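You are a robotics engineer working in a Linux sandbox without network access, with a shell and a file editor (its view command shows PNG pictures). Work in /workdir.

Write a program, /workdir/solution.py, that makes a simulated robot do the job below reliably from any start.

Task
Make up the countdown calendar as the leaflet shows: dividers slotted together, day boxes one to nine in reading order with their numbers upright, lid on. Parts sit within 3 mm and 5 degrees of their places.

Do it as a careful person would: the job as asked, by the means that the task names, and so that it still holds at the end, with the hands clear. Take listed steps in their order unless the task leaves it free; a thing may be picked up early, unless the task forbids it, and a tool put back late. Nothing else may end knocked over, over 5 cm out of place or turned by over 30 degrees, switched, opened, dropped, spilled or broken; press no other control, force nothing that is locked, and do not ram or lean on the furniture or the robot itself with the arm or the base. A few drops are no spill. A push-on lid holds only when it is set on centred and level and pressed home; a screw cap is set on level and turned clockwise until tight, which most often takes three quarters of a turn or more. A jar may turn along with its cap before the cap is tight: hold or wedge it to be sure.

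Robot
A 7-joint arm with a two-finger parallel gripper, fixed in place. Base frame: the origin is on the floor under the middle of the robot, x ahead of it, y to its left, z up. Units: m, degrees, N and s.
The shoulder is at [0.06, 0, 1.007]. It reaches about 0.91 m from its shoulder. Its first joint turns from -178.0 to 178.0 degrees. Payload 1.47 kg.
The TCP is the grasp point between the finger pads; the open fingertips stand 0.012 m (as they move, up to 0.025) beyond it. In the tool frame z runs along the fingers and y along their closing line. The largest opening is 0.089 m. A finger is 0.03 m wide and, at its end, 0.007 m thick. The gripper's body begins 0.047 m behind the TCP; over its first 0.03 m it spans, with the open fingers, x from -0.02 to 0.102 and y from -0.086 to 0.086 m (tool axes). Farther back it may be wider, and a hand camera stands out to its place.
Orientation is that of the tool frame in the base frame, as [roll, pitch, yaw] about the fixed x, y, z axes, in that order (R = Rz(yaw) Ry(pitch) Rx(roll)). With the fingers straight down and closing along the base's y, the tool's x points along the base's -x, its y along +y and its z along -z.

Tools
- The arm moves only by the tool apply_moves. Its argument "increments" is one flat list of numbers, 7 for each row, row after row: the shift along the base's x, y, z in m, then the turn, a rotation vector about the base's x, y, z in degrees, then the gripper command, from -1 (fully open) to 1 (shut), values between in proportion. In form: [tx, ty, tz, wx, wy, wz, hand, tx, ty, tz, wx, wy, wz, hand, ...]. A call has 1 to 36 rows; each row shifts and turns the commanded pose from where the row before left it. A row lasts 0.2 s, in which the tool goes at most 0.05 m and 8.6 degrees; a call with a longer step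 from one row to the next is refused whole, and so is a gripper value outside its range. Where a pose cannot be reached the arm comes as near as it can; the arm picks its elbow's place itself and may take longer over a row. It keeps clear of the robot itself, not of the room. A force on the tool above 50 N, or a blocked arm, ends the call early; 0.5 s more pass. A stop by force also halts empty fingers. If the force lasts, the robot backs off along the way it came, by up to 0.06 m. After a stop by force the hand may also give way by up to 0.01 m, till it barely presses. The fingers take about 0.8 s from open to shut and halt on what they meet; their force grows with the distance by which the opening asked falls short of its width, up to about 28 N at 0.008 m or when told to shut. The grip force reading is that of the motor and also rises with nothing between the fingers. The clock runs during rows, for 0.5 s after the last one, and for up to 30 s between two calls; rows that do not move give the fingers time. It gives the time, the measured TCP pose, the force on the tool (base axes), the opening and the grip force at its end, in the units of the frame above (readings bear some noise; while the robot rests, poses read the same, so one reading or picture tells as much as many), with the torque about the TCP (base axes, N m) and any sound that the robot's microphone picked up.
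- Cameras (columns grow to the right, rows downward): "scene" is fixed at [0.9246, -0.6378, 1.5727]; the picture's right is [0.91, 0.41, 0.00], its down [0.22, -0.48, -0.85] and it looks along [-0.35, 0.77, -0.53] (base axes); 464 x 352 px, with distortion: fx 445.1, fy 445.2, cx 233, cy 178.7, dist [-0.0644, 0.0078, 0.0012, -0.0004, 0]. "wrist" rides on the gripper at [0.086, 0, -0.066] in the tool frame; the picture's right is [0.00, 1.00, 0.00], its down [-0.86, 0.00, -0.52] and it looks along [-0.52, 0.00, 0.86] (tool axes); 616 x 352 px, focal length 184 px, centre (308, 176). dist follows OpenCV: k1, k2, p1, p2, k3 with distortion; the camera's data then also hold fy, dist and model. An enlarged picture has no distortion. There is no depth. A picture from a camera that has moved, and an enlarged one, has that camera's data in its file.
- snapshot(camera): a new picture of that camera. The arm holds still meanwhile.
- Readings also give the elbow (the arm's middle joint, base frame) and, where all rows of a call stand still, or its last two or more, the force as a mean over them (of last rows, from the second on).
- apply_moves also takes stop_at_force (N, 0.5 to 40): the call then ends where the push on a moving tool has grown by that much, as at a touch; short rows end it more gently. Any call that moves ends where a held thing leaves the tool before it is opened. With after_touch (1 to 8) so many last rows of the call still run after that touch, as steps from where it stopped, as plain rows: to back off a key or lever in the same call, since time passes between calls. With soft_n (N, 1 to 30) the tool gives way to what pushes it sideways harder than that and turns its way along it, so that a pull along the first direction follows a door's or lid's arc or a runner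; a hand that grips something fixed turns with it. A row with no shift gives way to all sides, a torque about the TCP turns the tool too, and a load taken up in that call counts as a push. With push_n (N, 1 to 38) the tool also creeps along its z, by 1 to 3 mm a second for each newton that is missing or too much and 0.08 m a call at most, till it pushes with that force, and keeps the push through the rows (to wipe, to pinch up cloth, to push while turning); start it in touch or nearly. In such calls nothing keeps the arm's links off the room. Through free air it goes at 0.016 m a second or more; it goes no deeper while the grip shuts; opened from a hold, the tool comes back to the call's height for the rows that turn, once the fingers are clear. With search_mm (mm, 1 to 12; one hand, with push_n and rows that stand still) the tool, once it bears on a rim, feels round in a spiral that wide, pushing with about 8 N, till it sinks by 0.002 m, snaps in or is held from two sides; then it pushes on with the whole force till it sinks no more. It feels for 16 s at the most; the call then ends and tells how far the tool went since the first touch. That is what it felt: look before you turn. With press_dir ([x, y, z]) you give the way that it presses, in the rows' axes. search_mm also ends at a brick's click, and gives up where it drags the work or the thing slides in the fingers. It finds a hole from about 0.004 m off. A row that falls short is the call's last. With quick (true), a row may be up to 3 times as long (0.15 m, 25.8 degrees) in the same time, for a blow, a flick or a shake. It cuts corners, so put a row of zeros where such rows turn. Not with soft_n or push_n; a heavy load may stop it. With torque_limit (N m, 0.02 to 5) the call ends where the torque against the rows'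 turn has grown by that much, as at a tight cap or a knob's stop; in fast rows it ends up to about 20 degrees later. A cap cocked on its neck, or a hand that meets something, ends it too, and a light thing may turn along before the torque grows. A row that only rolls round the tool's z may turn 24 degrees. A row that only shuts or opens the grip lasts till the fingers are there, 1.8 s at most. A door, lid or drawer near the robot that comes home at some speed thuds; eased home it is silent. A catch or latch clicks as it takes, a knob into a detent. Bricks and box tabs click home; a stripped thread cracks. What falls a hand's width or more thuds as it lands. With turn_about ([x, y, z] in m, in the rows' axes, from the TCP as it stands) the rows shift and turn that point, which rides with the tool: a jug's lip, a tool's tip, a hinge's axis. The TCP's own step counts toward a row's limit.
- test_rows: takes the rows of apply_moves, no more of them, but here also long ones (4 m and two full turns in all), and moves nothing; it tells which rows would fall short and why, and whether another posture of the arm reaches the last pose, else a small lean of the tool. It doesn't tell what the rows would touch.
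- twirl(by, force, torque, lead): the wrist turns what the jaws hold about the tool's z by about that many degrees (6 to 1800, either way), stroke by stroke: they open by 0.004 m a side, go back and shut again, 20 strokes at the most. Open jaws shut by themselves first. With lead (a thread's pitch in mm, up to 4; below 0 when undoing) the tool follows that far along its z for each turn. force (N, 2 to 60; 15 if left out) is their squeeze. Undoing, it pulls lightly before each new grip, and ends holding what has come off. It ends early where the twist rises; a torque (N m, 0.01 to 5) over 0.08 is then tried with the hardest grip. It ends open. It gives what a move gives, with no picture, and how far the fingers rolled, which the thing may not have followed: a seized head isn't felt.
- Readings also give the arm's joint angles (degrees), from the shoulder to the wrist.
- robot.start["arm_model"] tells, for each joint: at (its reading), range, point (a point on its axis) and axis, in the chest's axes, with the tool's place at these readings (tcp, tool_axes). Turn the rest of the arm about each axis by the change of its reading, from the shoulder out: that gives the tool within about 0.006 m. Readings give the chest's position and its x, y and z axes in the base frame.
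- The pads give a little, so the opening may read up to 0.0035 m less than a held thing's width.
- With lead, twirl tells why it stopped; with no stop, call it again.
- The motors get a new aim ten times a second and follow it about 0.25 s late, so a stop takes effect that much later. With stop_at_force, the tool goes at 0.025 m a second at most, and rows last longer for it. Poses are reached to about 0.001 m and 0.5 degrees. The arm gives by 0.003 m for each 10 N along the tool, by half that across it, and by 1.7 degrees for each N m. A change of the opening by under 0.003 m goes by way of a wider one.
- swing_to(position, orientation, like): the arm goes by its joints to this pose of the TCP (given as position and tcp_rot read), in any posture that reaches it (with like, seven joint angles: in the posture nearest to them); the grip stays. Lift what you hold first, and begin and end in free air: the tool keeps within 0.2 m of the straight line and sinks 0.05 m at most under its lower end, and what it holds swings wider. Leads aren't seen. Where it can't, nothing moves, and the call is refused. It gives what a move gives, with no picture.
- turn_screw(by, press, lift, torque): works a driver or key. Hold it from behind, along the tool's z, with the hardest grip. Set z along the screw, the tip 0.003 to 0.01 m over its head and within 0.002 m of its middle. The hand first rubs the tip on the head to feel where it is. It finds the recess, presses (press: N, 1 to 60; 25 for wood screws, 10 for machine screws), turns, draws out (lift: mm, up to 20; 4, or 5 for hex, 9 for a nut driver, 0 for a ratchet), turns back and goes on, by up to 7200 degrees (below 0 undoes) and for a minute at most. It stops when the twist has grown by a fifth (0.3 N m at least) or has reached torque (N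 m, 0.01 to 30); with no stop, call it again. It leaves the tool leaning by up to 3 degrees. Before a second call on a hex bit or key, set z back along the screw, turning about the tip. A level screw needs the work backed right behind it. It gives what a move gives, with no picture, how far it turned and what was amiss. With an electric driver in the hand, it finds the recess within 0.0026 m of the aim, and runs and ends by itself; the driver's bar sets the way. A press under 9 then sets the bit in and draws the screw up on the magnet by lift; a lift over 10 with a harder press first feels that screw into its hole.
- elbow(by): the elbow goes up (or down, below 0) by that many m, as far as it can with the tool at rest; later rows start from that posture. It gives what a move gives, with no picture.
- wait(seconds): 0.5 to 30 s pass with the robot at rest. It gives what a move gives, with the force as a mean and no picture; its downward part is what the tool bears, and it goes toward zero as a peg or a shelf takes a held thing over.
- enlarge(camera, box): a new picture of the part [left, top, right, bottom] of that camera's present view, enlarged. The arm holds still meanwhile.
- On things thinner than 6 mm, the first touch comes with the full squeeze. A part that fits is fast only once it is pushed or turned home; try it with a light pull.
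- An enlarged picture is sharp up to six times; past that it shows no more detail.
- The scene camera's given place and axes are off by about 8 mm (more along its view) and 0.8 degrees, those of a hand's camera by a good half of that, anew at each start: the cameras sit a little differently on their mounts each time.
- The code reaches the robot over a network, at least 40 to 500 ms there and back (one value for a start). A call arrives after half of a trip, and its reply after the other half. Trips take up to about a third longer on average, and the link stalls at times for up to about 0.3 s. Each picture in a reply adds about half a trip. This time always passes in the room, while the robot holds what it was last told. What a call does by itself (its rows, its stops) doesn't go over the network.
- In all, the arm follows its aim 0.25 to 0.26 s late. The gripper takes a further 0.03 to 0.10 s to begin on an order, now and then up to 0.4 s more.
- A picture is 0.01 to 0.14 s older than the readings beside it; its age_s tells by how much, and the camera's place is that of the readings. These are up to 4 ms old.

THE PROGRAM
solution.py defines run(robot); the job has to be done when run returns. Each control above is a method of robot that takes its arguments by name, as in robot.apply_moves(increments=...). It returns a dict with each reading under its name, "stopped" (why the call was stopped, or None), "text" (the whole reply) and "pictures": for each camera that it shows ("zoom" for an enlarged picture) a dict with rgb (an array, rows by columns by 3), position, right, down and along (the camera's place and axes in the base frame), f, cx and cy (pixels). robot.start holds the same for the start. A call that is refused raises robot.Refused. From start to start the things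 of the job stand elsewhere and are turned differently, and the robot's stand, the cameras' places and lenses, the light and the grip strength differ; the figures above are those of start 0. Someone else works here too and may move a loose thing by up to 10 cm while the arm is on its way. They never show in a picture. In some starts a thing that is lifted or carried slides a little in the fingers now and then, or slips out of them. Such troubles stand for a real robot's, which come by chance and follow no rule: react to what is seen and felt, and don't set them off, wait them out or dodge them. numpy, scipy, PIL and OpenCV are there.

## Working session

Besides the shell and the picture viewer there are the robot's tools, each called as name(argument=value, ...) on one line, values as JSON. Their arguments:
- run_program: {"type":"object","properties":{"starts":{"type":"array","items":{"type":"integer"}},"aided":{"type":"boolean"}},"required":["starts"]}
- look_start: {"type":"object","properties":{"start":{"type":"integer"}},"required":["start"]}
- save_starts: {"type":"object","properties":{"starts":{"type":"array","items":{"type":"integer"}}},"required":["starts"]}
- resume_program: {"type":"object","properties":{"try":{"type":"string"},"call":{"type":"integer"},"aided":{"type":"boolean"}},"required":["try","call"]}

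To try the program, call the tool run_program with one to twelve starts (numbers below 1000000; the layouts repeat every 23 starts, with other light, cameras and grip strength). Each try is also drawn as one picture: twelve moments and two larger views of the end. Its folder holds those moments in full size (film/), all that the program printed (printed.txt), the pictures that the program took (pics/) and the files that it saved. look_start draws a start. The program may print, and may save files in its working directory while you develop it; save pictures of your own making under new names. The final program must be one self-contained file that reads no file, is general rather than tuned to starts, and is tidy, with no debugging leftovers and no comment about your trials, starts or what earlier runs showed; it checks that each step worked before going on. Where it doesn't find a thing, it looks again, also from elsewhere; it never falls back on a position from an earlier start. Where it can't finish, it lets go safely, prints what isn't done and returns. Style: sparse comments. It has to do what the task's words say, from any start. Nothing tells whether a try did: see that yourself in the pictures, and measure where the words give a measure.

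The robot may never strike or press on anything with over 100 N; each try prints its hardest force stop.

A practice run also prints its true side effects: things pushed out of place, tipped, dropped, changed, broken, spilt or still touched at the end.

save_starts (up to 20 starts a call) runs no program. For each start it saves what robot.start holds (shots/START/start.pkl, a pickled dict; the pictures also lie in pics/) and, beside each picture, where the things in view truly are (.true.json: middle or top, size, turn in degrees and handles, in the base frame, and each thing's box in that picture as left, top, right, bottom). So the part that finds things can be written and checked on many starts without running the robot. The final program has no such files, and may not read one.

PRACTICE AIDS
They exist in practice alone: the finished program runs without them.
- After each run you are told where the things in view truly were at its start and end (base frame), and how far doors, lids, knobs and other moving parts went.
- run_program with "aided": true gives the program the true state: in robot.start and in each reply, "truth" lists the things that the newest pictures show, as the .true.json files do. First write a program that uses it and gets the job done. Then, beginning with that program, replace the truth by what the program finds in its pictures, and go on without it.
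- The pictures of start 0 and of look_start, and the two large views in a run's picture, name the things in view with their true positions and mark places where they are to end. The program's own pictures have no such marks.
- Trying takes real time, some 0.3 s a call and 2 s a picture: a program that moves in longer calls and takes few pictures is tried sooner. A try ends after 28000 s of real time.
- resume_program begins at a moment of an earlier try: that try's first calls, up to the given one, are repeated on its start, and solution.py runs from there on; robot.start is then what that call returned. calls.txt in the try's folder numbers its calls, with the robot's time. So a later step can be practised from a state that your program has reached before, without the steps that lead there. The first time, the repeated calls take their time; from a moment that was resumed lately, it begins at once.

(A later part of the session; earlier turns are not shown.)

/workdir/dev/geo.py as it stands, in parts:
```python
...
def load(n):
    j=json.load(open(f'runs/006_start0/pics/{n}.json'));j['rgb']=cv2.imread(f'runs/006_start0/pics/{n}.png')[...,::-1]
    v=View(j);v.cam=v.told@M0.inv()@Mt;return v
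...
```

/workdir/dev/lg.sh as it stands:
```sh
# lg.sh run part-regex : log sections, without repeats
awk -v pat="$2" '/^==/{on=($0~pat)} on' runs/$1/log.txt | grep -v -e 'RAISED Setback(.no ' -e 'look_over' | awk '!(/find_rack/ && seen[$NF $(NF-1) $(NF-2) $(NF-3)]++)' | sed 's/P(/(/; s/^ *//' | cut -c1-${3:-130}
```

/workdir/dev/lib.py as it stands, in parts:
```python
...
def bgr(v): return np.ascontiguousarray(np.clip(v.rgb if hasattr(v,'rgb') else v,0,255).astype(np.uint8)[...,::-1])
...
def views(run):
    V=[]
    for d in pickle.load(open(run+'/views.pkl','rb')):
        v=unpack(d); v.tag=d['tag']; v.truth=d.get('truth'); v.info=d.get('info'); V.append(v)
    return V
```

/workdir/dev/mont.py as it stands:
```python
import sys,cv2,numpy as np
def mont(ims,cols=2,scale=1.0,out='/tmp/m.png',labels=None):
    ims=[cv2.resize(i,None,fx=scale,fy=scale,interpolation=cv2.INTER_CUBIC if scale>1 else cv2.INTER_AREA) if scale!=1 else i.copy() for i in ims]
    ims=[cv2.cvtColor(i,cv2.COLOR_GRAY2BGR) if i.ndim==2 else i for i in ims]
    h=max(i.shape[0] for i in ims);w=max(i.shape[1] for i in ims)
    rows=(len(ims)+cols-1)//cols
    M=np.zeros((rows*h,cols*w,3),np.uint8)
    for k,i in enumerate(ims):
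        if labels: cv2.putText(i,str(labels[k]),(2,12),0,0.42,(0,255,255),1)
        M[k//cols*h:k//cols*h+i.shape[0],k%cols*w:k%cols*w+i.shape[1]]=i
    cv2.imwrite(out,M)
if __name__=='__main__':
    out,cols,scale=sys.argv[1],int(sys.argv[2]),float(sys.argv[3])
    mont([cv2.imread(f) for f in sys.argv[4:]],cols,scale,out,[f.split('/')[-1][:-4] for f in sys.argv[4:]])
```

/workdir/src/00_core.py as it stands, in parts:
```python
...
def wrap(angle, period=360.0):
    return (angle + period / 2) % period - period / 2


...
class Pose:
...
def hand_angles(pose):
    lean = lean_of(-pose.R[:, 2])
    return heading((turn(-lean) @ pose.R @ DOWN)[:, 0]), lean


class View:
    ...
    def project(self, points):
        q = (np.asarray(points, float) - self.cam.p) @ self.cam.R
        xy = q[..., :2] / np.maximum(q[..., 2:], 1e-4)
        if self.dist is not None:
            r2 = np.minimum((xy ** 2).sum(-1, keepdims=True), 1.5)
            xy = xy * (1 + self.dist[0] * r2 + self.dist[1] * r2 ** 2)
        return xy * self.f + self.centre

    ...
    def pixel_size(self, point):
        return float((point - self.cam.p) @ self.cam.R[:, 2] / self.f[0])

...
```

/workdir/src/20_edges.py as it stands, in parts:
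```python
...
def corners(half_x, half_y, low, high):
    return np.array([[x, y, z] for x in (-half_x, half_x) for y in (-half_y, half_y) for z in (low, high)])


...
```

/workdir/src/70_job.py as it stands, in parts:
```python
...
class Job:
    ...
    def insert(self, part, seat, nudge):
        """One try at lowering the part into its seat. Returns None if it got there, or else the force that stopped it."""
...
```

```bash
cd /workdir && f(){ sh dev/lg.sh 015_start$1 "$2" 150| grep -v -e caught_side -e 'insert CAUGHT'| head -$3; echo; }; f 11 'box [159]' 40; f 18 'box 8' 9; f 17 divider 60 | grep -v -e choose -e locate -e confirm | head -28; f 16 'box 6' 8;f 21 'box 4' 8
```

```text
== day box 1 call 300 view 55 t 521
locate (401.0 146.5 778.0 y4.3 t13.9) ERR [-0.3 0.1 -0.5] yaw 0.3 tilt 13.9/14 sup 0.78 V55
choose_grasp (2.0 2.0 29.5 y180.0 t10.0)
confirm (400.9 146.4 778.1 y4.4 t14.2) ERR [-0.4 0.0 -0.4] yaw 0.4 tilt 14.2/14 sup 0.86 0.77 V56
pick (1.8 2.0 29.3 y-179.9 t9.9) open 12.8
in_hand change [-0.7 0.1 2.1] [0.1 1.1 5.0] ERR [0.7 -0.4 -1.8] yaw 0.6 tilt 1.4/0 sup 0.78 0.79 V58
lower bears: part (-192.4 30.2 -29.5 y-106.1 t0.1) F [-0.6 0.7 2.6]
put_aside done
locate (418.5 222.3 780.5 y18.2 t0.3) ERR [-0.5 0.2 0.7] yaw 0.2 tilt 0.3/0 sup 0.91 V62
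choose_grasp (0.0 2.0 27.3 y180.0 t0.0)
confirm (418.5 222.3 779.9 y18.3 t0.3) ERR [-0.5 0.2 0.1] yaw 0.3 tilt 0.3/0 sup 0.86 0.86 V63
pick (-0.3 2.0 27.4 y179.8 t0.2) open 12.6
in_hand change [-0.5 0.2 1.1] [0.2 1.8 -0.2] ERR [-0.0 -0.4 -1.7] yaw -0.4 tilt 1.7/0 sup 0.78 0.84 V65
lower bears: part (-50.4 50.0 -21.9 y-0.0 t0.2) F [-0.3 -0.5 2.3]
insert in nudge [0.0 0.0 0.0] off seat (-0.4 0.0 0.1 y-0.0 t0.2)
seated True ERR [2.3 0.7 -0.3] yaw 0.8 tilt 0.0/0 sup 0.31 V66
== day box 5 call 488 view 82 t 834
locate (498.8 117.1 778.8 y-131.4 t0.7) ERR [-0.3 0.0 -0.9] yaw -0.4 tilt 0.7/0 sup 0.47 V82
choose_grasp (0.0 2.0 27.3 y0.0 t0.0)
confirm (498.8 117.3 779.2 y-131.6 t0.4) ERR [-0.2 0.2 -0.6] yaw -0.6 tilt 0.4/0 sup 0.88 0.79 V83
pick (0.7 2.0 27.8 y0.0 t0.0) open 12.8
!! 505 stopped in row 7: the held thing left the tool; the commanded pose is now the measured one open 0.0001
sight RAISED Setback('the day box 5 slipped out of the fingers')
locate (489.2 135.8 780.4 y-138.7 t0.2) ERR [0.2 -0.2 0.6] yaw -0.7 tilt 0.2/0 sup 0.53 V85
choose_grasp (0.0 2.0 27.3 y0.0 t0.0)
confirm (489.2 135.8 779.9 y-138.9 t0.5) ERR [0.3 -0.1 0.1] yaw -0.9 tilt 0.5/0 sup 0.84 0.76 V86
pick (1.3 2.0 26.5 y-0.1 t0.1) open 13
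in_hand change [-0.6 0.2 1.4] [0.3 0.4 -5.5] ERR [0.2 -0.2 -1.5] yaw 0.7 tilt 0.6/0 sup 0.83 0.86 V88
lower bears: part (0.4 -0.4 -22.2 y0.1 t0.4) F [-0.5 0.6 2.3]
insert in nudge [0.0 0.0 0.0] off seat (0.4 -0.4 -0.2 y0.1 t0.4)
seated True ERR [-0.7 -0.0 -0.4] yaw 0.1 tilt 0.0/0 sup 0.80 V89
== day box 9 call 641 view 105 t 1.08e+03
locate (124.2 770.1 771.6 y-74.6 t0.3) ERR [0.1 0.1 -0.2] yaw 0.4 tilt 0.3/0 sup 0.89 V105
choose_grasp (3.5 2.0 30.7 y0.0 t18.0)
confirm (124.2 770.1 771.8 y-74.7 t0.2) ERR [0.2 0.1 0.0] yaw 0.3 tilt 0.2/0 sup 0.91 0.88 V106
pick RAISED Setback('the grasp of the day box 9 failed')
locate (166.4 812.6 771.5 y-74.9 t0.6) ERR [0.3 0.6 -0.3] yaw 0.1 tilt 0.6/0 sup 0.77 V112
choose_grasp (6.7 2.0 31.4 y0.0 t30.0)
confirm (166.2 812.6 771.9 y-75.1 t0.1) ERR [0.2 0.6 0.1] yaw -0.1 tilt 0.1/0 sup 0.87 0.86 V113
pick (7.3 2.0 31.5 y-0.2 t30.1) open 12.3

== day box 8 call 559 view 85 t 868
locate (506.1 136.9 779.9 y93.2 t0.4) ERR [-0.0 -0.1 0.1] yaw 0.2 tilt 0.4/0 sup 0.94 V85
choose_grasp (0.0 2.0 27.3 y180.0 t0.0)
confirm (506.0 136.9 779.3 y93.2 t0.4) ERR [-0.0 -0.0 -0.5] yaw 0.2 tilt 0.4/0 sup 0.93 0.88 V86
pick (0.1 2.0 27.6 y-180.0 t0.2) open 13
in_hand change [-0.3 -0.0 -0.4] [0.1 -0.1 -0.1] ERR [0.2 0.1 -0.2] yaw -0.1 tilt 0.2/0 sup 0.87 0.84 V88
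lower bears: part (76.5 -81.7 32.7 y21.6 t0.7) F [0.2 0.1 1.6]
lower bears: part (76.3 -79.5 32.7 y19.1 t1.4) F [-0.2 -0.8 3.7]
lower bears: part (74.3 -77.9 33.0 y17.3 t1.9) F [-0.0 -0.2 2.0]

== brown divider call 21 view 10 t 57.5
find_rack (413.9 392.5 787.8 y-45.0 t0.0) (grey brown grey brown)
pick (-0.3 -0.0 11.2 y0.0 t0.2) open 1.7
in_hand change [-0.4 0.0 -1.0] [-0.0 0.2 0.0] ERR [0.2 -0.0 -0.1] yaw -0.3 tilt 0.3/0 sup 0.96 0.92 V14
lower bears: part (0.1 25.7 -18.6 y-180.0 t0.1) F [-3.3 -0.7 3.2]
insert in nudge [0.0 0.0 0.0] off seat (-0.1 -0.7 1.4 y0.0 t0.1)
seated True ERR [-0.4 -0.6 -0.5] yaw -0.0 tilt 0.0/0 sup 0.94 V15
== brown divider call 62 view 16 t 137
find_rack (413.1 392.4 787.8 y-45.0 t0.0) (grey None grey brown)
pick RAISED Setback('the brown divider slipped out of the fingers')
!! 77 stopped in row 1: the held thing left the tool; the commanded pose is now the measured one open 0
find_rack RAISED Setback('a move was stopped: stopped in row 1: the held thing left the tool; the commanded pose is now the measured one')
pick (-1.4 0.0 10.8 y0.0 t0.1) open 2
in_hand change [-0.6 -0.0 -1.0] [-0.0 0.6 -0.0] ERR [0.6 0.0 0.9] yaw 0.1 tilt 0.7/0 sup 0.97 0.89 V22
lower bears: part (0.9 -24.4 -18.3 y-180.0 t0.2) F [-1.4 0.3 3.2]
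insert in nudge [0.0 0.0 0.0] off seat (-0.9 -0.6 1.7 y0.0 t0.2)
seated True ERR [-0.6 0.0 -0.3] yaw -0.0 tilt 0.0/0 sup 0.96 V23
== grey divider call 112 view 24 t 227
find_rack (413.5 392.9 787.8 y-45.0 t0.0) (grey None grey None)
pick (0.4 -0.0 11.3 y0.0 t0.2) open 2.4
in_hand change [0.0 0.0 -1.0] [-0.0 0.4 0.0] ERR [-0.4 0.2 0.6] yaw -0.2 tilt 0.4/0 sup 1.00 0.91 V28
lower bears: part (-25.7 -0.2 -19.3 y-89.9 t0.4) F [-0.5 0.1 2.6]
insert in nudge [0.0 0.0 0.0] off seat (0.2 -0.7 0.7 y0.1 t0.4)
seated False ERR [0.2 -0.6 -0.1] yaw 0.0 tilt 0.0/0 sup 0.98 V29
find_rack (416.4 413.0 787.8 y-136.0 t0.0) (None brown brown brown)
find_rack (413.5 391.4 787.8 y-44.5 t0.0) (None None grey None)
pick (0.3 0.0 12.0 y0.0 t0.2) open 2.2
in_hand change [-0.2 -0.0 -0.5] [0.0 -0.0 -0.0] ERR [-0.7 -0.4 0.3] yaw 0.1 tilt 0.2/0 sup 1.00 0.91 V35
== day box 6 call 342 view 60 t 564
locate (570.8 396.1 774.3 y-34.9 t10.1) ERR [-0.4 -0.1 -2.4] yaw 0.1 tilt 10.1/12 sup 0.53 V60
choose_grasp (0.0 2.0 27.3 y105.0 t0.0)
confirm (571.3 396.0 776.4 y-34.8 t12.2) ERR [-0.2 -0.4 -0.2] yaw 0.2 tilt 12.2/12 sup 0.83 0.80 V61
pick (-0.1 2.2 26.9 y105.0 t0.1) open 12.8
lower bears: part (-175.3 18.8 -30.1 y111.8 t0.1) F [-0.6 -0.6 2.7]
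put_aside done
locate (223.9 365.3 780.6 y139.6 t0.4) ERR [-0.0 0.3 0.8] yaw -0.4 tilt 0.4/0 sup 0.95 V65

== day box 4 call 337 view 50 t 490
locate (595.8 530.0 776.7 y28.9 t10.4) ERR [-0.3 0.2 -1.0] yaw -0.1 tilt 10.4/10 sup 0.40 V50
choose_grasp (-3.9 2.0 30.9 y0.0 t20.0)
confirm (595.8 529.9 776.9 y29.0 t10.1) ERR [-0.2 0.2 -0.7] yaw -0.0 tilt 10.1/10 sup 0.89 0.89 V51
pick (-4.4 2.0 30.4 y-0.2 t19.9) open 12.6
lower bears: part (-137.0 86.0 -29.6 y-167.0 t0.2) F [-0.6 -0.1 2.5]
put_aside done
locate (417.6 183.9 780.0 y-160.0 t0.9) ERR [-0.5 -0.1 0.2] yaw -0.0 tilt 0.9/0 sup 0.91 V55
```

```bash
cd /workdir && cat > /tmp/a.py <<'E'
import sys,time; sys.path.insert(0,'/workdir/dev')
exec(open('/workdir/dev/lib.py').read())
V=views('runs/015_start12')
ims=[bgr(V[i]) for i in (14,39,16,17,41,42)]
mont(ims,2)
E
python3 /tmp/a.py; python3 dev/stats.py '015_*' divider | awk '!seen[$0]++' | grep -v -e 'RAISED' -e 'seated False' -e '^start5 ' -e 'start12.*in_hand' -e 'off seat P([^ ]* [^ ]* 3[345]'
```

```text
start0 n divider in_hand change [-0.3 -0.0 5.1] [-0.0 0.2 0.0] ERR [-0.8 0.4 -5.4] yaw -0.1 tilt 0.4/0 sup 0.88 0.96 V20
start0 n divider SLIDE in_hand change [-0.3 -0.0 5.1] [-0.0 0.2 0.0] ERR [-0.8 0.4 -5.4] yaw -0.1 tilt 0.4/0 sup 0.88 0.96 V20
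start1 n divider in_hand change [-0.8 0.0 2.5] [-0.0 -1.6 0.0] ERR [0.7 -0.4 -2.7] yaw 0.1 tilt 1.6/0 sup 0.99 0.92 V14
start1 n divider SLIDE in_hand change [-0.8 0.0 2.5] [-0.0 -1.6 0.0] ERR [0.7 -0.4 -2.7] yaw 0.1 tilt 1.6/0 sup 0.99 0.92 V14
start11 n divider in_hand change [-0.4 -0.0 2.0] [0.0 -2.0 -0.0] ERR [-0.1 0.0 -2.6] yaw -0.0 tilt 2.2/0 sup 0.89 0.87 V17
start11 n divider CAUGHT nudge [0.0 0.0 0.0] off seat P(-0.1 -0.1 48.7 y-0.1 t0.4)
start12 n divider CAUGHT nudge [0.0 0.0 0.0] off seat P(0.1 0.6 55.6 y0.3 t0.5)
start12 y divider CAUGHT nudge [0.0 0.0 0.0] off seat P(0.1 0.5 49.1 y0.1 t0.2)
start17 n divider !! 77 stopped in row 1: the held thing left the tool; the commanded pose is now the measured one open 0
start18 n divider in_hand change [-0.4 -0.0 2.0] [0.0 -0.0 -0.0] ERR [-0.3 -0.1 -2.9] yaw -0.2 tilt 0.4/0 sup 0.96 0.92 V19
start18 y divider in_hand change [-0.2 0.0 2.0] [-0.0 -0.0 0.0] ERR [-0.1 0.2 -2.8] yaw -0.1 tilt 0.2/0 sup 1.00 0.88 V30
start18 y divider in_hand change [0.0 0.0 0.0] [0.0 -0.0 0.0] ERR [0.3 -0.1 -2.5] yaw -0.1 tilt 0.3/0 sup 0.88 0.90 V32
start18 y divider in_hand change [0.0 0.0 0.0] [0.0 -0.0 -0.0] ERR [-0.3 -0.0 -3.2] yaw -0.1 tilt 0.2/0 sup 0.90 0.89 V34
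start19 y divider in_hand change [1.0 -0.0 -3.5] [-0.0 2.0 -0.0] ERR [-1.2 0.9 3.7] yaw 0.1 tilt 2.0/0 sup 1.00 0.91 V27
start19 y divider SLIDE in_hand change [1.0 -0.0 -3.5] [-0.0 2.0 -0.0] ERR [-1.2 0.9 3.7] yaw 0.1 tilt 2.0/0 sup 1.00 0.91 V27
start19 y divider CAUGHT nudge [0.0 0.0 0.0] off seat P(0.9 -0.1 54.1 y0.2 t0.3)
start21 n divider CAUGHT nudge [0.0 0.0 0.0] off seat P(-0.0 0.4 52.6 y0.1 t0.3)
start21 n divider in_hand change [-0.6 0.0 -3.0] [0.0 1.8 -0.0] ERR [0.4 0.5 2.8] yaw -0.4 tilt 1.8/0 sup 0.94 0.96 V21
start21 n divider SLIDE in_hand change [-0.6 0.0 -3.0] [0.0 1.8 -0.0] ERR [0.4 0.5 2.8] yaw -0.4 tilt 1.8/0 sup 0.94 0.96 V21
start21 y divider SLIDE in_hand change [-2.4 0.0 0.5] [-0.0 -0.0 -0.0] ERR [0.2 -1.5 -0.6] yaw -0.3 tilt 0.1/0 sup 0.98 0.94 V27
start21 y divider CAUGHT nudge [0.0 0.0 0.0] off seat P(-0.8 1.0 53.6 y0.1 t0.0)
start21 y divider in_hand change [-1.6 -0.0 11.0] [0.0 -0.0 0.0] ERR [0.1 -1.8 -11.0] yaw -0.2 tilt 0.2/0 sup 0.98 0.93 V33
start21 y divider SLIDE in_hand change [-1.6 -0.0 11.0] [0.0 -0.0 0.0] ERR [0.1 -1.8 -11.0] yaw -0.2 tilt 0.2/0 sup 0.98 0.93 V33
start21 y divider CAUGHT nudge [0.0 0.0 0.0] off seat P(-0.3 -0.2 41.9 y-0.1 t0.3)
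start22 n divider SLIDE in_hand change [0.4 -0.0 -2.5] [-0.0 1.4 -0.0] ERR [-0.1 1.1 1.8] yaw 0.1 tilt 1.0/0 sup 0.88 0.88 V20
start22 n divider CAUGHT nudge [0.0 0.0 0.0] off seat P(0.1 -0.1 54.1 y0.1 t0.3)
start22 y divider CAUGHT nudge [0.0 0.0 0.0] off seat P(-0.4 -1.0 50.1 y0.1 t0.4)
start22 y divider in_hand change [-0.4 0.0 5.5] [-0.0 -0.0 0.0] ERR [-0.2 -0.2 -5.7] yaw -0.3 tilt 0.1/1 sup 0.91 0.90 V38
start22 y divider SLIDE in_hand change [-0.4 0.0 5.5] [-0.0 -0.0 0.0] ERR [-0.2 -0.2 -5.7] yaw -0.3 tilt 0.1/1 sup 0.91 0.90 V38
start8 y divider SLIDE in_hand change [-1.2 0.0 3.0] [0.0 0.6 -0.0] ERR [-0.0 0.3 1.0] yaw -0.3 tilt 0.6/0 sup 0.98 0.83 V26
inserts 146 caught 109
locate 54 mean [ 0.05  0.05 -0.32 -0.04  0.  ] sd [0.52 0.46 0.15 0.29 0.  ]
confirm 53 mean [-0.11 -0.04 -0.32  0.07  0.  ] sd [0.51 0.55 0.15 0.51 0.  ]
in_hand 47 mean [-0.   -0.04  0.1   0.09  0.3 ] sd [0.41 0.41 0.76 0.22 0.44]
seated 37 mean [-0.07 -0.15 -0.35  0.01  0.  ] sd [0.6  0.69 0.2  0.19 0.  ]
```

View /tmp/m.png

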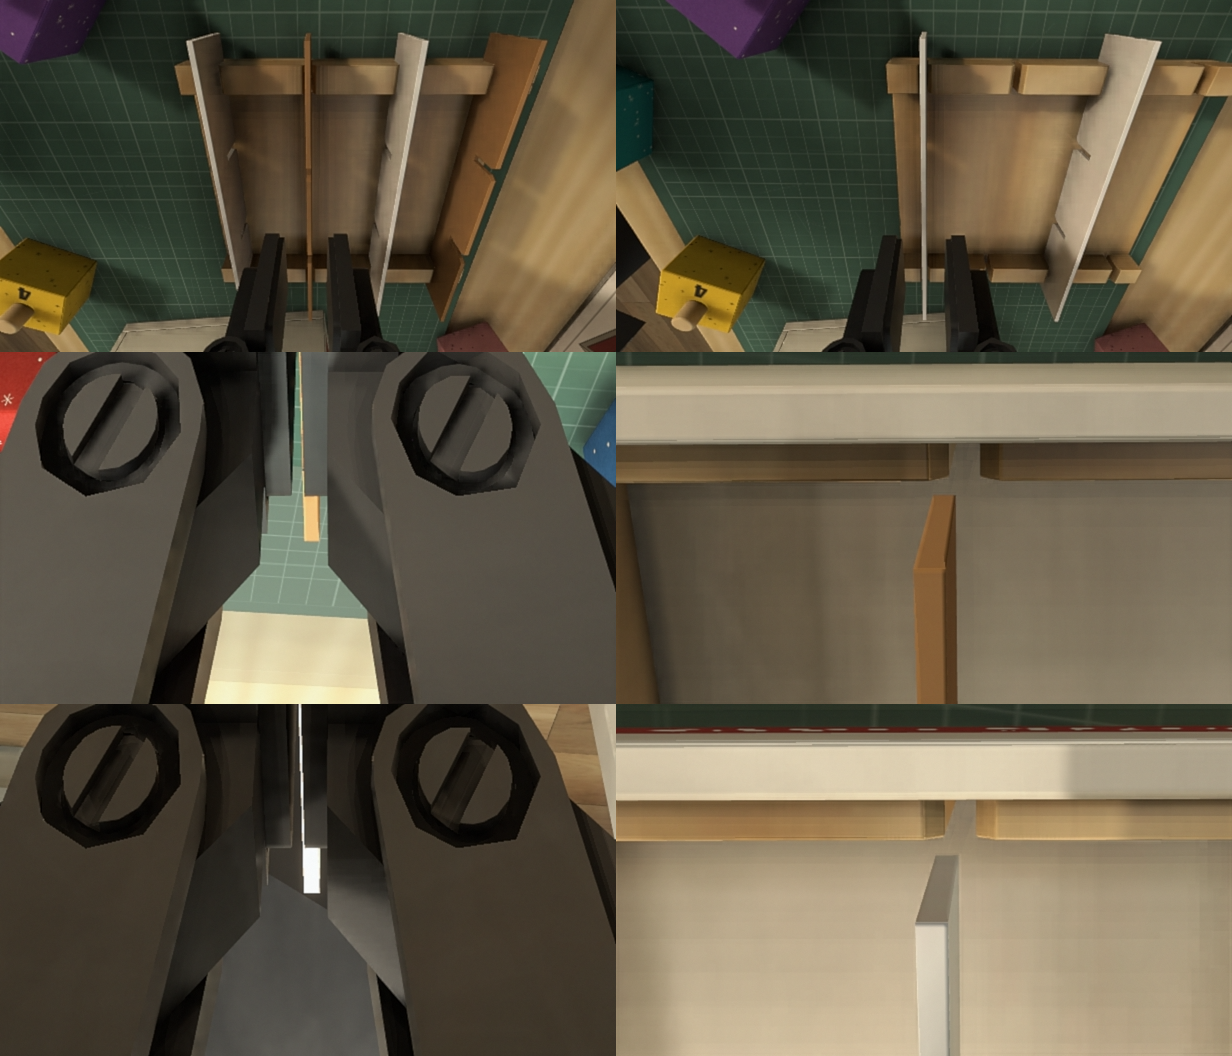

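```bash
cd /workdir && cat > dev/t_slides.py <<'E'
from lib import *
for run in sorted(glob.glob('/workdir/runs/'+sys.argv[1])):
    D=pickle.load(open(run+'/views.pkl','rb')); last=None
    for i,d in enumerate(D):
        if d['tag'].endswith('confirm'): last=None
        if d['tag']!='sight' or last is not None or not d['truth']: continue
        last=1; part=d['info']['part']; tool=Pose(*d['tool']); pose=tool@Pose(*d['info']['held'])
        name,dz,per=('divider',-.017,180) if 'div' in part else ('lid',.0075,90) if 'lid' in part else ('box',-.0098,360)
        c=pose([0,0,dz]); T=[t for t in d['truth'] if t['name'].endswith(name)]
        if not T: continue
        t=min(T,key=lambda t:np.linalg.norm(c-t['centre']))
        e=rz(hand_angles(tool)[0]).T@(t['centre']-c)*1e3; y=wrap(t['yaw']-pose.yaw,per); tl=t['tilt']-pose.tilt
        if np.abs(e).max()>1.6 or abs(y)>1.6 or abs(tl)>1.6: print(run[-7:],i,part,e,'yaw %.1f tilt %.1f'%(y,tl),'lean %.0f'%(180-tool.tilt))
E
cd dev; python3 t_slides.py '015_*'
```

```text
_start1 91 lid [7.25 0.38 0.3 ] yaw -0.4 tilt 0.9 lean 0
_start1 96 lid [ 5.96 -0.   -2.53] yaw -0.2 tilt 3.5 lean 0
start11 27 grey divider [ 1.61 -0.27  0.17] yaw -0.3 tilt -0.3 lean 0
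start11 57 day box 1 [ 0.13 -0.11 -0.18] yaw -5.6 tilt -0.1 lean 10
start11 87 day box 5 [0.97 0.22 0.12] yaw 4.9 tilt -0.2 lean 0
start11 92 day box 6 [ 0.39 -0.37  0.93] yaw -1.0 tilt 1.7 lean 0
start11 102 day box 8 [ 0.34 -0.8   0.96] yaw 0.3 tilt 1.8 lean 0
start12 15 brown divider [ 1.78 -0.07 -0.2 ] yaw -0.3 tilt -0.1 lean 0
start12 40 grey divider [ 1.85 -0.12 -0.2 ] yaw -0.5 tilt -0.3 lean 0
start12 80 day box 4 [-1.24 -0.68  0.66] yaw 0.3 tilt 1.7 lean 0
start12 85 day box 5 [ 0.69  0.19 -1.47] yaw 5.7 tilt 0.8 lean 1
start12 90 day box 6 [-1.26  0.24  0.12] yaw -0.6 tilt 1.7 lean 30
start17 81 day box 6 [-0.96 -0.59 -0.61] yaw -0.3 tilt 2.7 lean 24
start18 82 day box 7 [ 0.51  0.4  -0.14] yaw 3.4 tilt 0.8 lean 6
start22 106 lid [-6.39 -0.65 -5.39] yaw -0.2 tilt 4.8 lean 0
_start5 12 brown divider [-25.1   -0.16  -0.91] yaw 0.3 tilt 1.9 lean 0
_start5 35 brown divider [-7.87 -0.08  0.39] yaw 0.2 tilt -0.1 lean 0
_start8 24 grey divider [ 1.16  0.22 -3.99] yaw 0.3 tilt -0.1 lean 0
_start8 74 day box 5 [ 0.23  0.41 -1.44] yaw 4.5 tilt -0.1 lean 0
_start8 107 lid [ 0.56 -0.07  1.79] yaw 0.6 tilt 1.8 lean 1
_start8 110 lid [-9.49 -0.08  2.18] yaw -0.4 tilt 1.6 lean 1
_start8 113 lid [-1.61  0.3   3.55] yaw 0.4 tilt 1.7 lean 0
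```

```bash
cd /workdir && cat > /tmp/a.py <<'E'
import sys,time; sys.path.insert(0,'/workdir/dev')
exec(open('/workdir/dev/lib.py').read())
ims=[]
for s in (1,8,12,16,17,19):
    V=views('runs/015_start%d'%s)
    idx=[i for i,v in enumerate(V) if v.info['part']=='lid' and v.tag in('pick/locate','pick/confirm','sight')][:3]
    for i in idx:
        v=V[i]; t=[t for t in v.truth if 'lid' in t['name']][0]
        L=Pose(np.array(t['centre'])+[0,0,-.0075],rz(t['yaw']))
        c=v.project(L([0,0,.01])); k=0.03/v.pixel_size(L.p); sc=100/k
        M=np.array([[sc,0,100-sc*c[0]],[0,sc,100-sc*c[1]]])
        im=cv2.warpAffine(bgr(v),M,(200,200),flags=cv2.INTER_CUBIC)
        a=np.radians(np.arange(0,360,30))
        for z in (0,.02):
            for p in v.project(L(np.c_[.012*np.cos(a),.012*np.sin(a),z+0*a])): cv2.circle(im,tuple(np.round(M@[*p,1]).astype(int)),1,(0,0,255) if z else (255,0,0),-1)
        ims.append(im)
mont(ims,6)
E
python3 /tmp/a.py
```

```text
(no output)
```

View /tmp/m.png

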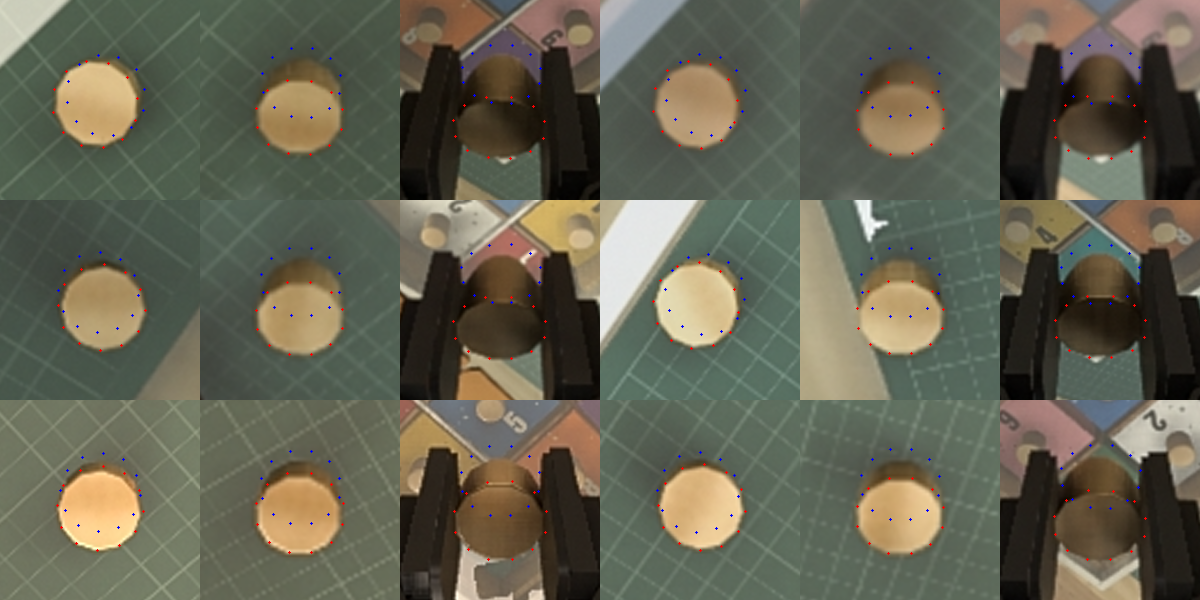

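```bash
cd /workdir && cat > /tmp/a.py <<'E'
import sys,time; sys.path.insert(0,'/workdir/dev')
exec(open('/workdir/dev/lib.py').read())
ims=[]
for s,k in ((16,1),(19,1),(17,2),(21,2)):
    V=views('runs/015_start%d'%s)
    i=[i for i,v in enumerate(V) if v.info['part']=='lid' and v.tag in('pick/locate','pick/confirm','sight')][k]
    v=V[i]; t=[t for t in v.truth if 'lid' in t['name']][0]
    L=Pose(np.array(t['centre'])+[0,0,-.0125],rz(t['yaw']))
    C=L(corners(.077,.077,0,0)[::2]); uv=v.project(C)
    for j in np.argsort(uv[:,0])[[0,-1]]:
        c=uv[j]; sc=4
        M=np.array([[sc,0,150-sc*c[0]],[0,sc,150-sc*c[1]]])
        im=cv2.warpAffine(bgr(v),M,(300,300),flags=cv2.INTER_CUBIC).astype(np.float32)
        im=np.clip((im-im.mean((0,1)))*3+128,0,255).astype(np.uint8)
        for z,col in ((0,(255,0,0)),(.005,(0,255,0)),(.01,(0,0,255))):
            cv2.circle(im,tuple(np.round(M@[*v.project(C[j]+z*UP),1]).astype(int)),2,col,-1)
        ims.append(im)
mont(ims,4)
E
python3 /tmp/a.py
```

```text
(no output)
```

View /tmp/m.png

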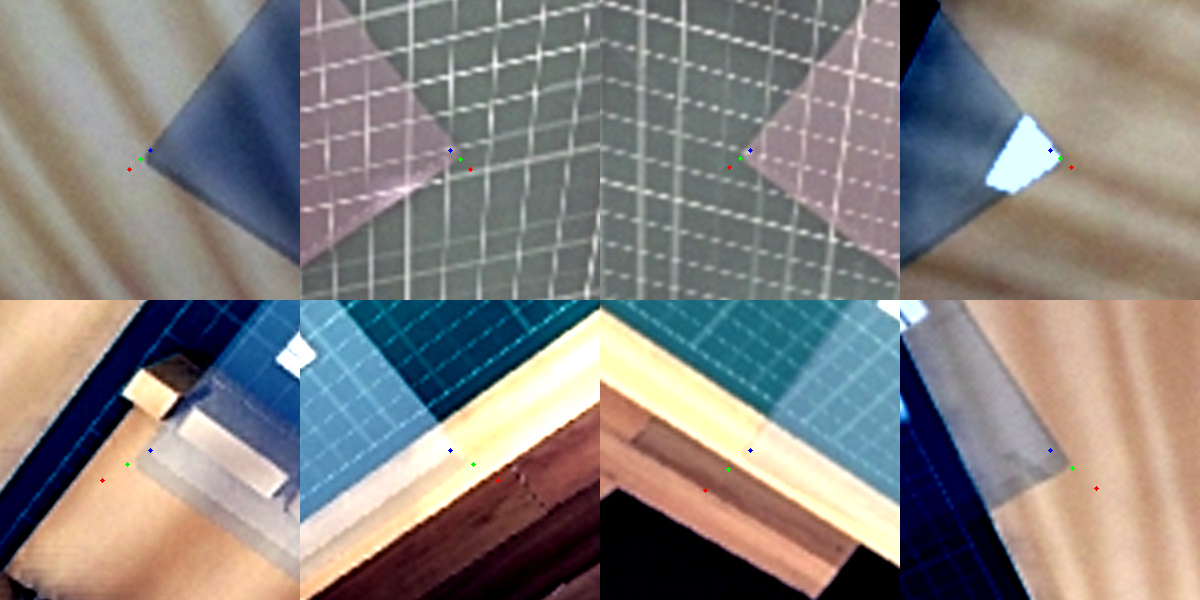

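```bash
cd /workdir && wc -l src/*.py dev/harness.py && cat src/00_core.py src/10_arm.py
```

```text
  125 src/00_core.py
  183 src/10_arm.py
  174 src/20_edges.py
  127 src/30_case.py
  148 src/40_box.py
  149 src/50_card.py
   62 src/55_lid.py
  211 src/60_parts.py
  404 src/70_job.py
  103 dev/harness.py
 1686 total
"""Countdown calendar: slot the dividers into the case, fill it with the day boxes, put the lid on."""
import cv2
import numpy as np
from scipy.spatial.transform import Rotation

UP = np.array([0.0, 0.0, 1.0])
DOWN = np.diag([-1.0, 1.0, -1.0])


class Trouble(Exception):
    pass


def unit(v):
    v = np.asarray(v, float)
    return v / np.maximum(np.linalg.norm(v, axis=-1, keepdims=True), 1e-12)


def turn(rotvec):
    return Rotation.from_rotvec(rotvec, degrees=True).as_matrix()


def rotvec(R):
    return Rotation.from_matrix(R).as_rotvec(degrees=True)


def rz(angle):
    return turn([0, 0, angle])


def wrap(angle, period=360.0):
    return (angle + period / 2) % period - period / 2


def heading(v):
    return np.degrees(np.arctan2(v[1], v[0]))


def flat(v):
    return np.array([v[0], v[1], 0.0])


def lean_of(axis):
    """The rotation vector that takes the vertical to this axis."""
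    side = np.cross(UP, axis)
    return unit(side) * np.degrees(np.arctan2(np.linalg.norm(side), axis[2]))


class Pose:
    def __init__(self, p=(0, 0, 0), R=np.eye(3)):
        self.p, self.R = np.array(p, float), np.array(R, float)

    def __call__(self, points):
        return np.asarray(points, float) @ self.R.T + self.p

    def __matmul__(self, other):
        return Pose(self(other.p), self.R @ other.R)

    def inv(self):
        return Pose(-self.R.T @ self.p, self.R.T)

    def moved(self, shift=(0, 0, 0), spin=(0, 0, 0)):
        return Pose(self.p + shift, turn(spin) @ self.R)

    def raised(self, height):
        return Pose(self.p + height * UP, self.R)

    @property
    def tilt(self):
        return np.degrees(np.arccos(np.clip(self.R[2, 2], -1, 1)))

    @property
    def yaw(self):
        return heading((turn(-lean_of(self.R[:, 2])) @ self.R)[:, 0])


def hand_pose(p, yaw, lean=(0, 0, 0)):
    """Fingers down, the camera looking along yaw, then the whole hand leant over."""
    return Pose(p, turn(lean) @ rz(yaw) @ DOWN)


def hand_angles(pose):
    lean = lean_of(-pose.R[:, 2])
    return heading((turn(-lean) @ pose.R @ DOWN)[:, 0]), lean


class View:
    """A picture and the pose of the camera that took it."""

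    def __init__(self, picture, tool=None):
        self.rgb = np.asarray(picture["rgb"]).astype(np.float32)
        self.size = np.array(self.rgb.shape[1::-1])
        self.f = np.array([picture["f"], picture.get("fy", picture["f"])])
        self.centre = np.array([picture["cx"], picture["cy"]]) - 0.5
        self.dist = picture.get("dist")
        axes = np.column_stack([picture[k] for k in ("right", "down", "along")])
        self.told = Pose(picture["position"], Rotation.from_matrix(axes).as_matrix())
        self.cam, self.tool = self.told, tool

    def project(self, points):
        q = (np.asarray(points, float) - self.cam.p) @ self.cam.R
        xy = q[..., :2] / np.maximum(q[..., 2:], 1e-4)
        if self.dist is not None:
            r2 = np.minimum((xy ** 2).sum(-1, keepdims=True), 1.5)
            xy = xy * (1 + self.dist[0] * r2 + self.dist[1] * r2 ** 2)
        return xy * self.f + self.centre

    def inside(self, uv, margin=2):
        return ((uv >= margin) & (uv <= self.size - 1 - margin)).all(-1)

    def sample(self, uv, image=None):
        image = self.rgb if image is None else image
        maps = np.clip(uv, -9, 9999).astype(np.float32).reshape(-1, 2)
        n = len(maps)
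        maps = np.vstack([maps, np.zeros((-n % 512 + 512, 2), np.float32)]).reshape(-1, 512, 2)
        out = cv2.remap(image, maps, None, cv2.INTER_LINEAR, borderMode=cv2.BORDER_REPLICATE)
        return out.reshape(-1, *image.shape[2:])[:n].reshape(*uv.shape[:-1], *image.shape[2:])

    def pixel_size(self, point):
        return float((point - self.cam.p) @ self.cam.R[:, 2] / self.f[0])

    def on_plane(self, uv, z):
        uv = np.asarray(uv, float)
        rays = np.concatenate([(uv - self.centre) / self.f, np.ones((*uv.shape[:-1], 1))], -1) @ self.cam.R.T
        return self.cam.p + rays * ((z - self.cam.p[2]) / rays[..., 2:])


FULL_OPENING = 0.089
SHUT = 1.0


def grip_for(opening):
    return float(np.clip(1 - 2 * opening / FULL_OPENING, -1, 1))


def fingertip(opening):
    """How far the fingertips stand beyond the TCP."""
    return 0.0255 - 0.0135 * (opening / FULL_OPENING) ** 2.2


def hand_blocks(opening):
    """One half of the gripper as blocks in the tool frame: fingertip, finger, linkage and body."""
    half, tip = opening / 2, fingertip(opening)
    return np.array([((-0.015, half, tip - 0.034), (0.015, half + 0.007, tip)),
                     ((-0.015, half, tip - 0.060), (0.015, half + 0.014, tip - 0.018)),
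                     ((-0.017, 0.0, -0.08), (0.017, half + 0.028, tip - 0.041)),
                     ((-0.023, 0.0, -0.15), (0.023, 0.088, -0.041))])


def hand_points(opening):
    """Points all over the gripper and its camera, in the tool frame."""
    housings = [((0.0, 0.0, -0.10), (0.104, 0.05, -0.047)), ((-0.055, 0.0, -0.25), (0.055, 0.055, -0.085))]
    points = []
    for (low, high), n in zip([*hand_blocks(opening), *housings], (5, 4, 4, 4, 4, 3)):
        points.append(np.stack(np.meshgrid(*np.linspace(low, high, n).T), -1).reshape(-1, 3))
    points = np.vstack(points)
    return np.vstack([points, points * [1, -1, 1]])


def hidden_by_hand(view, points):
    """Which of these points the fingers or the gripper's body may hide."""
    eye = view.tool.inv()(view.cam.p)
    rays = view.tool.inv()(points) - eye
    rays = np.where(np.abs(rays) < 1e-9, 1e-9, rays)
    hidden = np.zeros(len(rays), bool)
    for block in hand_blocks(view.opening) + np.outer([-1, 1], [0.002, 0.0013, 0.001]):
        for side in (1, -1):
            t = (block * [1, side, 1] - eye)[:, None] / rays
            enter, leave = t.min(0).max(1), t.max(0).min(1)
            hidden |= (enter < leave) & (enter < 1) & (leave > 0)
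    return hidden


class Arm:
    """Keeps the commanded pose and turns pose goals into rows."""
    UPPER_ARM, FOREARM, FOREARM_SKEW, WRIST_BACK, WRIST_SIDE = 0.2977, 0.3511, 0.2225, 0.247, 0.076
    STRETCH, ROLL_LIMIT = 0.641, 158.0

    def __init__(self, robot):
        self.robot = robot
        model = robot.start["arm_model"]
        self.shoulder = np.array(robot.start["chest position"]) + model["point"][1]
        self.take(robot.start)
        self.aim = self.pose
        self.grip = grip_for(self.opening)
        told = View(robot.start["pictures"]["wrist"]).told
        self.told_mount = self.pose.inv() @ told
        self.mount = self.told_mount
        self.wide = robot.start["pictures"]["wrist"]

    def take(self, reading):
        self.reading = reading
        self.pose = Pose(reading["position"], Rotation.from_euler("xyz", reading["tcp_rot"], degrees=True).as_matrix())
        self.opening = reading["opening"]
        self.stopped = reading["stopped"]
        return reading

    def posture(self, pose):
        """With the elbow up: the distance from shoulder to wrist, the wrist's bend and the last joint's angle."""
        z = pose.R[:, 2]
        flange = pose.p - self.WRIST_BACK * z - self.shoulder
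        forearm = unit(flat(flange)) - 0.5 * UP
        for _ in range(4):
            side = unit(forearm - (forearm @ z) * z)
            wrist = flange - self.WRIST_SIDE * side
            stretch = np.linalg.norm(wrist)
            cosine = (self.FOREARM ** 2 + stretch ** 2 - self.UPPER_ARM ** 2) / (2 * self.FOREARM * stretch)
            pitch = np.arcsin(wrist[2] / stretch) - np.arccos(min(cosine, 1)) - self.FOREARM_SKEW
            forearm = unit(flat(wrist)) * np.cos(pitch) + UP * np.sin(pitch)
        return stretch, np.degrees(np.arccos(forearm @ z)), -heading(pose.R.T @ side)

    def roll(self, pose):
        return self.posture(pose)[2]

    def reaches(self, pose):
        stretch, bend, roll = self.posture(pose)
        return 0.27 <= stretch <= self.STRETCH and bend >= 22 and abs(roll) <= self.ROLL_LIMIT

    def outward(self, point):
        return unit(flat(point - self.shoulder))

    def viewpoint(self, points, eyes, lowest):
        """A pose within reach that shows all the points from one of the eyes, each given with its cost."""
        middle = points.mean(0)
        out, now = self.outward(middle), self.roll(self.aim)
        options = []
        for roll in range(-150, 151, 30):
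            for lean in (-15, 0, 12, 24, 36, 48):
                R = hand_pose(middle, heading(out) - 180 - roll, -lean * np.cross(UP, out)).R
                for cost, eye in eyes:
                    askew = np.degrees(np.arccos(unit(middle - eye) @ R @ unit([-0.25, 0, 1])))
                    cost = cost + 0.4 * askew + 0.3 * abs(lean) + 0.04 * abs(roll - now)
                    options.append((cost, Pose(eye - R @ self.mount.p, R)))
        frame = View(self.wide)
        frame.opening = self.opening
        for _, pose in sorted(options, key=lambda option: option[0]):
            frame.tool, frame.cam = pose, pose @ self.mount
            if pose.p[2] >= lowest and self.reaches(pose) and frame.inside(frame.project(points), 4).all():
                if not hidden_by_hand(frame, points).any():
                    return pose
        return None

    def between(self, a, b, speed, spin):
        """Poses from a to b, turning the way that the last joint allows."""
        (yaw_a, lean_a), (yaw_b, lean_b) = hand_angles(a), hand_angles(b)
        swing = wrap(heading(b.p - self.shoulder) - heading(a.p - self.shoulder))
        rough = swing - (self.roll(b) - self.roll(a))
        change = rough + wrap(yaw_b - yaw_a - rough)
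        n = int(np.ceil(max(np.linalg.norm(b.p - a.p) / speed,
                            (abs(change) + np.linalg.norm(lean_b - lean_a)) / spin, 1e-3)))
        return [hand_pose(a.p + t * (b.p - a.p), yaw_a + t * change, lean_a + t * (lean_b - lean_a))
                for t in np.arange(1, n + 1) / n]

    def move(self, *goals, speed=0.045, spin=8.0, grip=None, rest=0, **options):
        """Goes through the goals; returns False if the move was stopped on its way."""
        if grip is not None:
            self.grip = grip
        poses = [self.aim]
        for goal in goals:
            poses += self.between(poses[-1], goal, speed, spin)
        poses += [poses[-1]] * rest
        rows = [[*(b.p - a.p), *rotvec(b.R @ a.R.T), self.grip] for a, b in zip(poses, poses[1:])]
        for i in range(0, len(rows), 36):
            self.take(self.robot.apply_moves(increments=[float(x) for row in rows[i:i + 36] for x in row], **options))
            self.aim = poses[min(i + 36, len(rows))]
            if self.stopped:
                self.aim = self.pose
                return False
        return True

    def settle(self, goal, tolerance=0.0007, **options):
        """Goes to the goal, then takes out what the readings show to be left."""
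        arrived = self.move(goal, rest=1, **options)
        for _ in range(2):
            error, askew = self.pose.p - goal.p, rotvec(self.pose.R @ goal.R.T)
            if not arrived or (np.abs(error).max() < tolerance and np.abs(askew).max() < 0.35):
                break
            self.aim = goal.moved(0.75 * error, 0.75 * askew)
            arrived = self.move(goal, rest=1, **options)
        return arrived

    def torque(self):
        return np.mean([self.take(self.robot.wait(seconds=0.5))["ft_torque"] for _ in range(3)], 0)

    def set_grip(self, grip):
        self.move(grip=grip, rest=1)

    def view(self, picture):
        view = View(picture)
        view.tool = Pose(self.pose.p, view.told.R @ self.told_mount.R.T)
        view.cam = view.tool @ self.mount
        view.opening = self.opening
        return view

    def look(self, points=None, margin=6):
        """A picture of the hand camera, enlarged round the points if there are any."""
        if points is not None:
            frame = View(self.wide)
            frame.cam = self.pose @ self.mount
            uv = frame.project(points)
            low, high = np.clip(uv.min(0) - margin, 0, frame.size), np.clip(uv.max(0) + margin, 0, frame.size)
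            scale = max(((high - low) / frame.size).max(), 1 / 6)
            if scale < 0.85:
                half = frame.size * scale / 2
                middle = np.clip((low + high) / 2, half, frame.size - half)
                box = [int(round(x)) for x in (*(middle - half), *(middle + half))]
                return self.view(self.robot.enlarge(camera="wrist", box=box)["pictures"]["zoom"])
        return self.view(self.robot.snapshot(camera="wrist")["pictures"]["wrist"])
```

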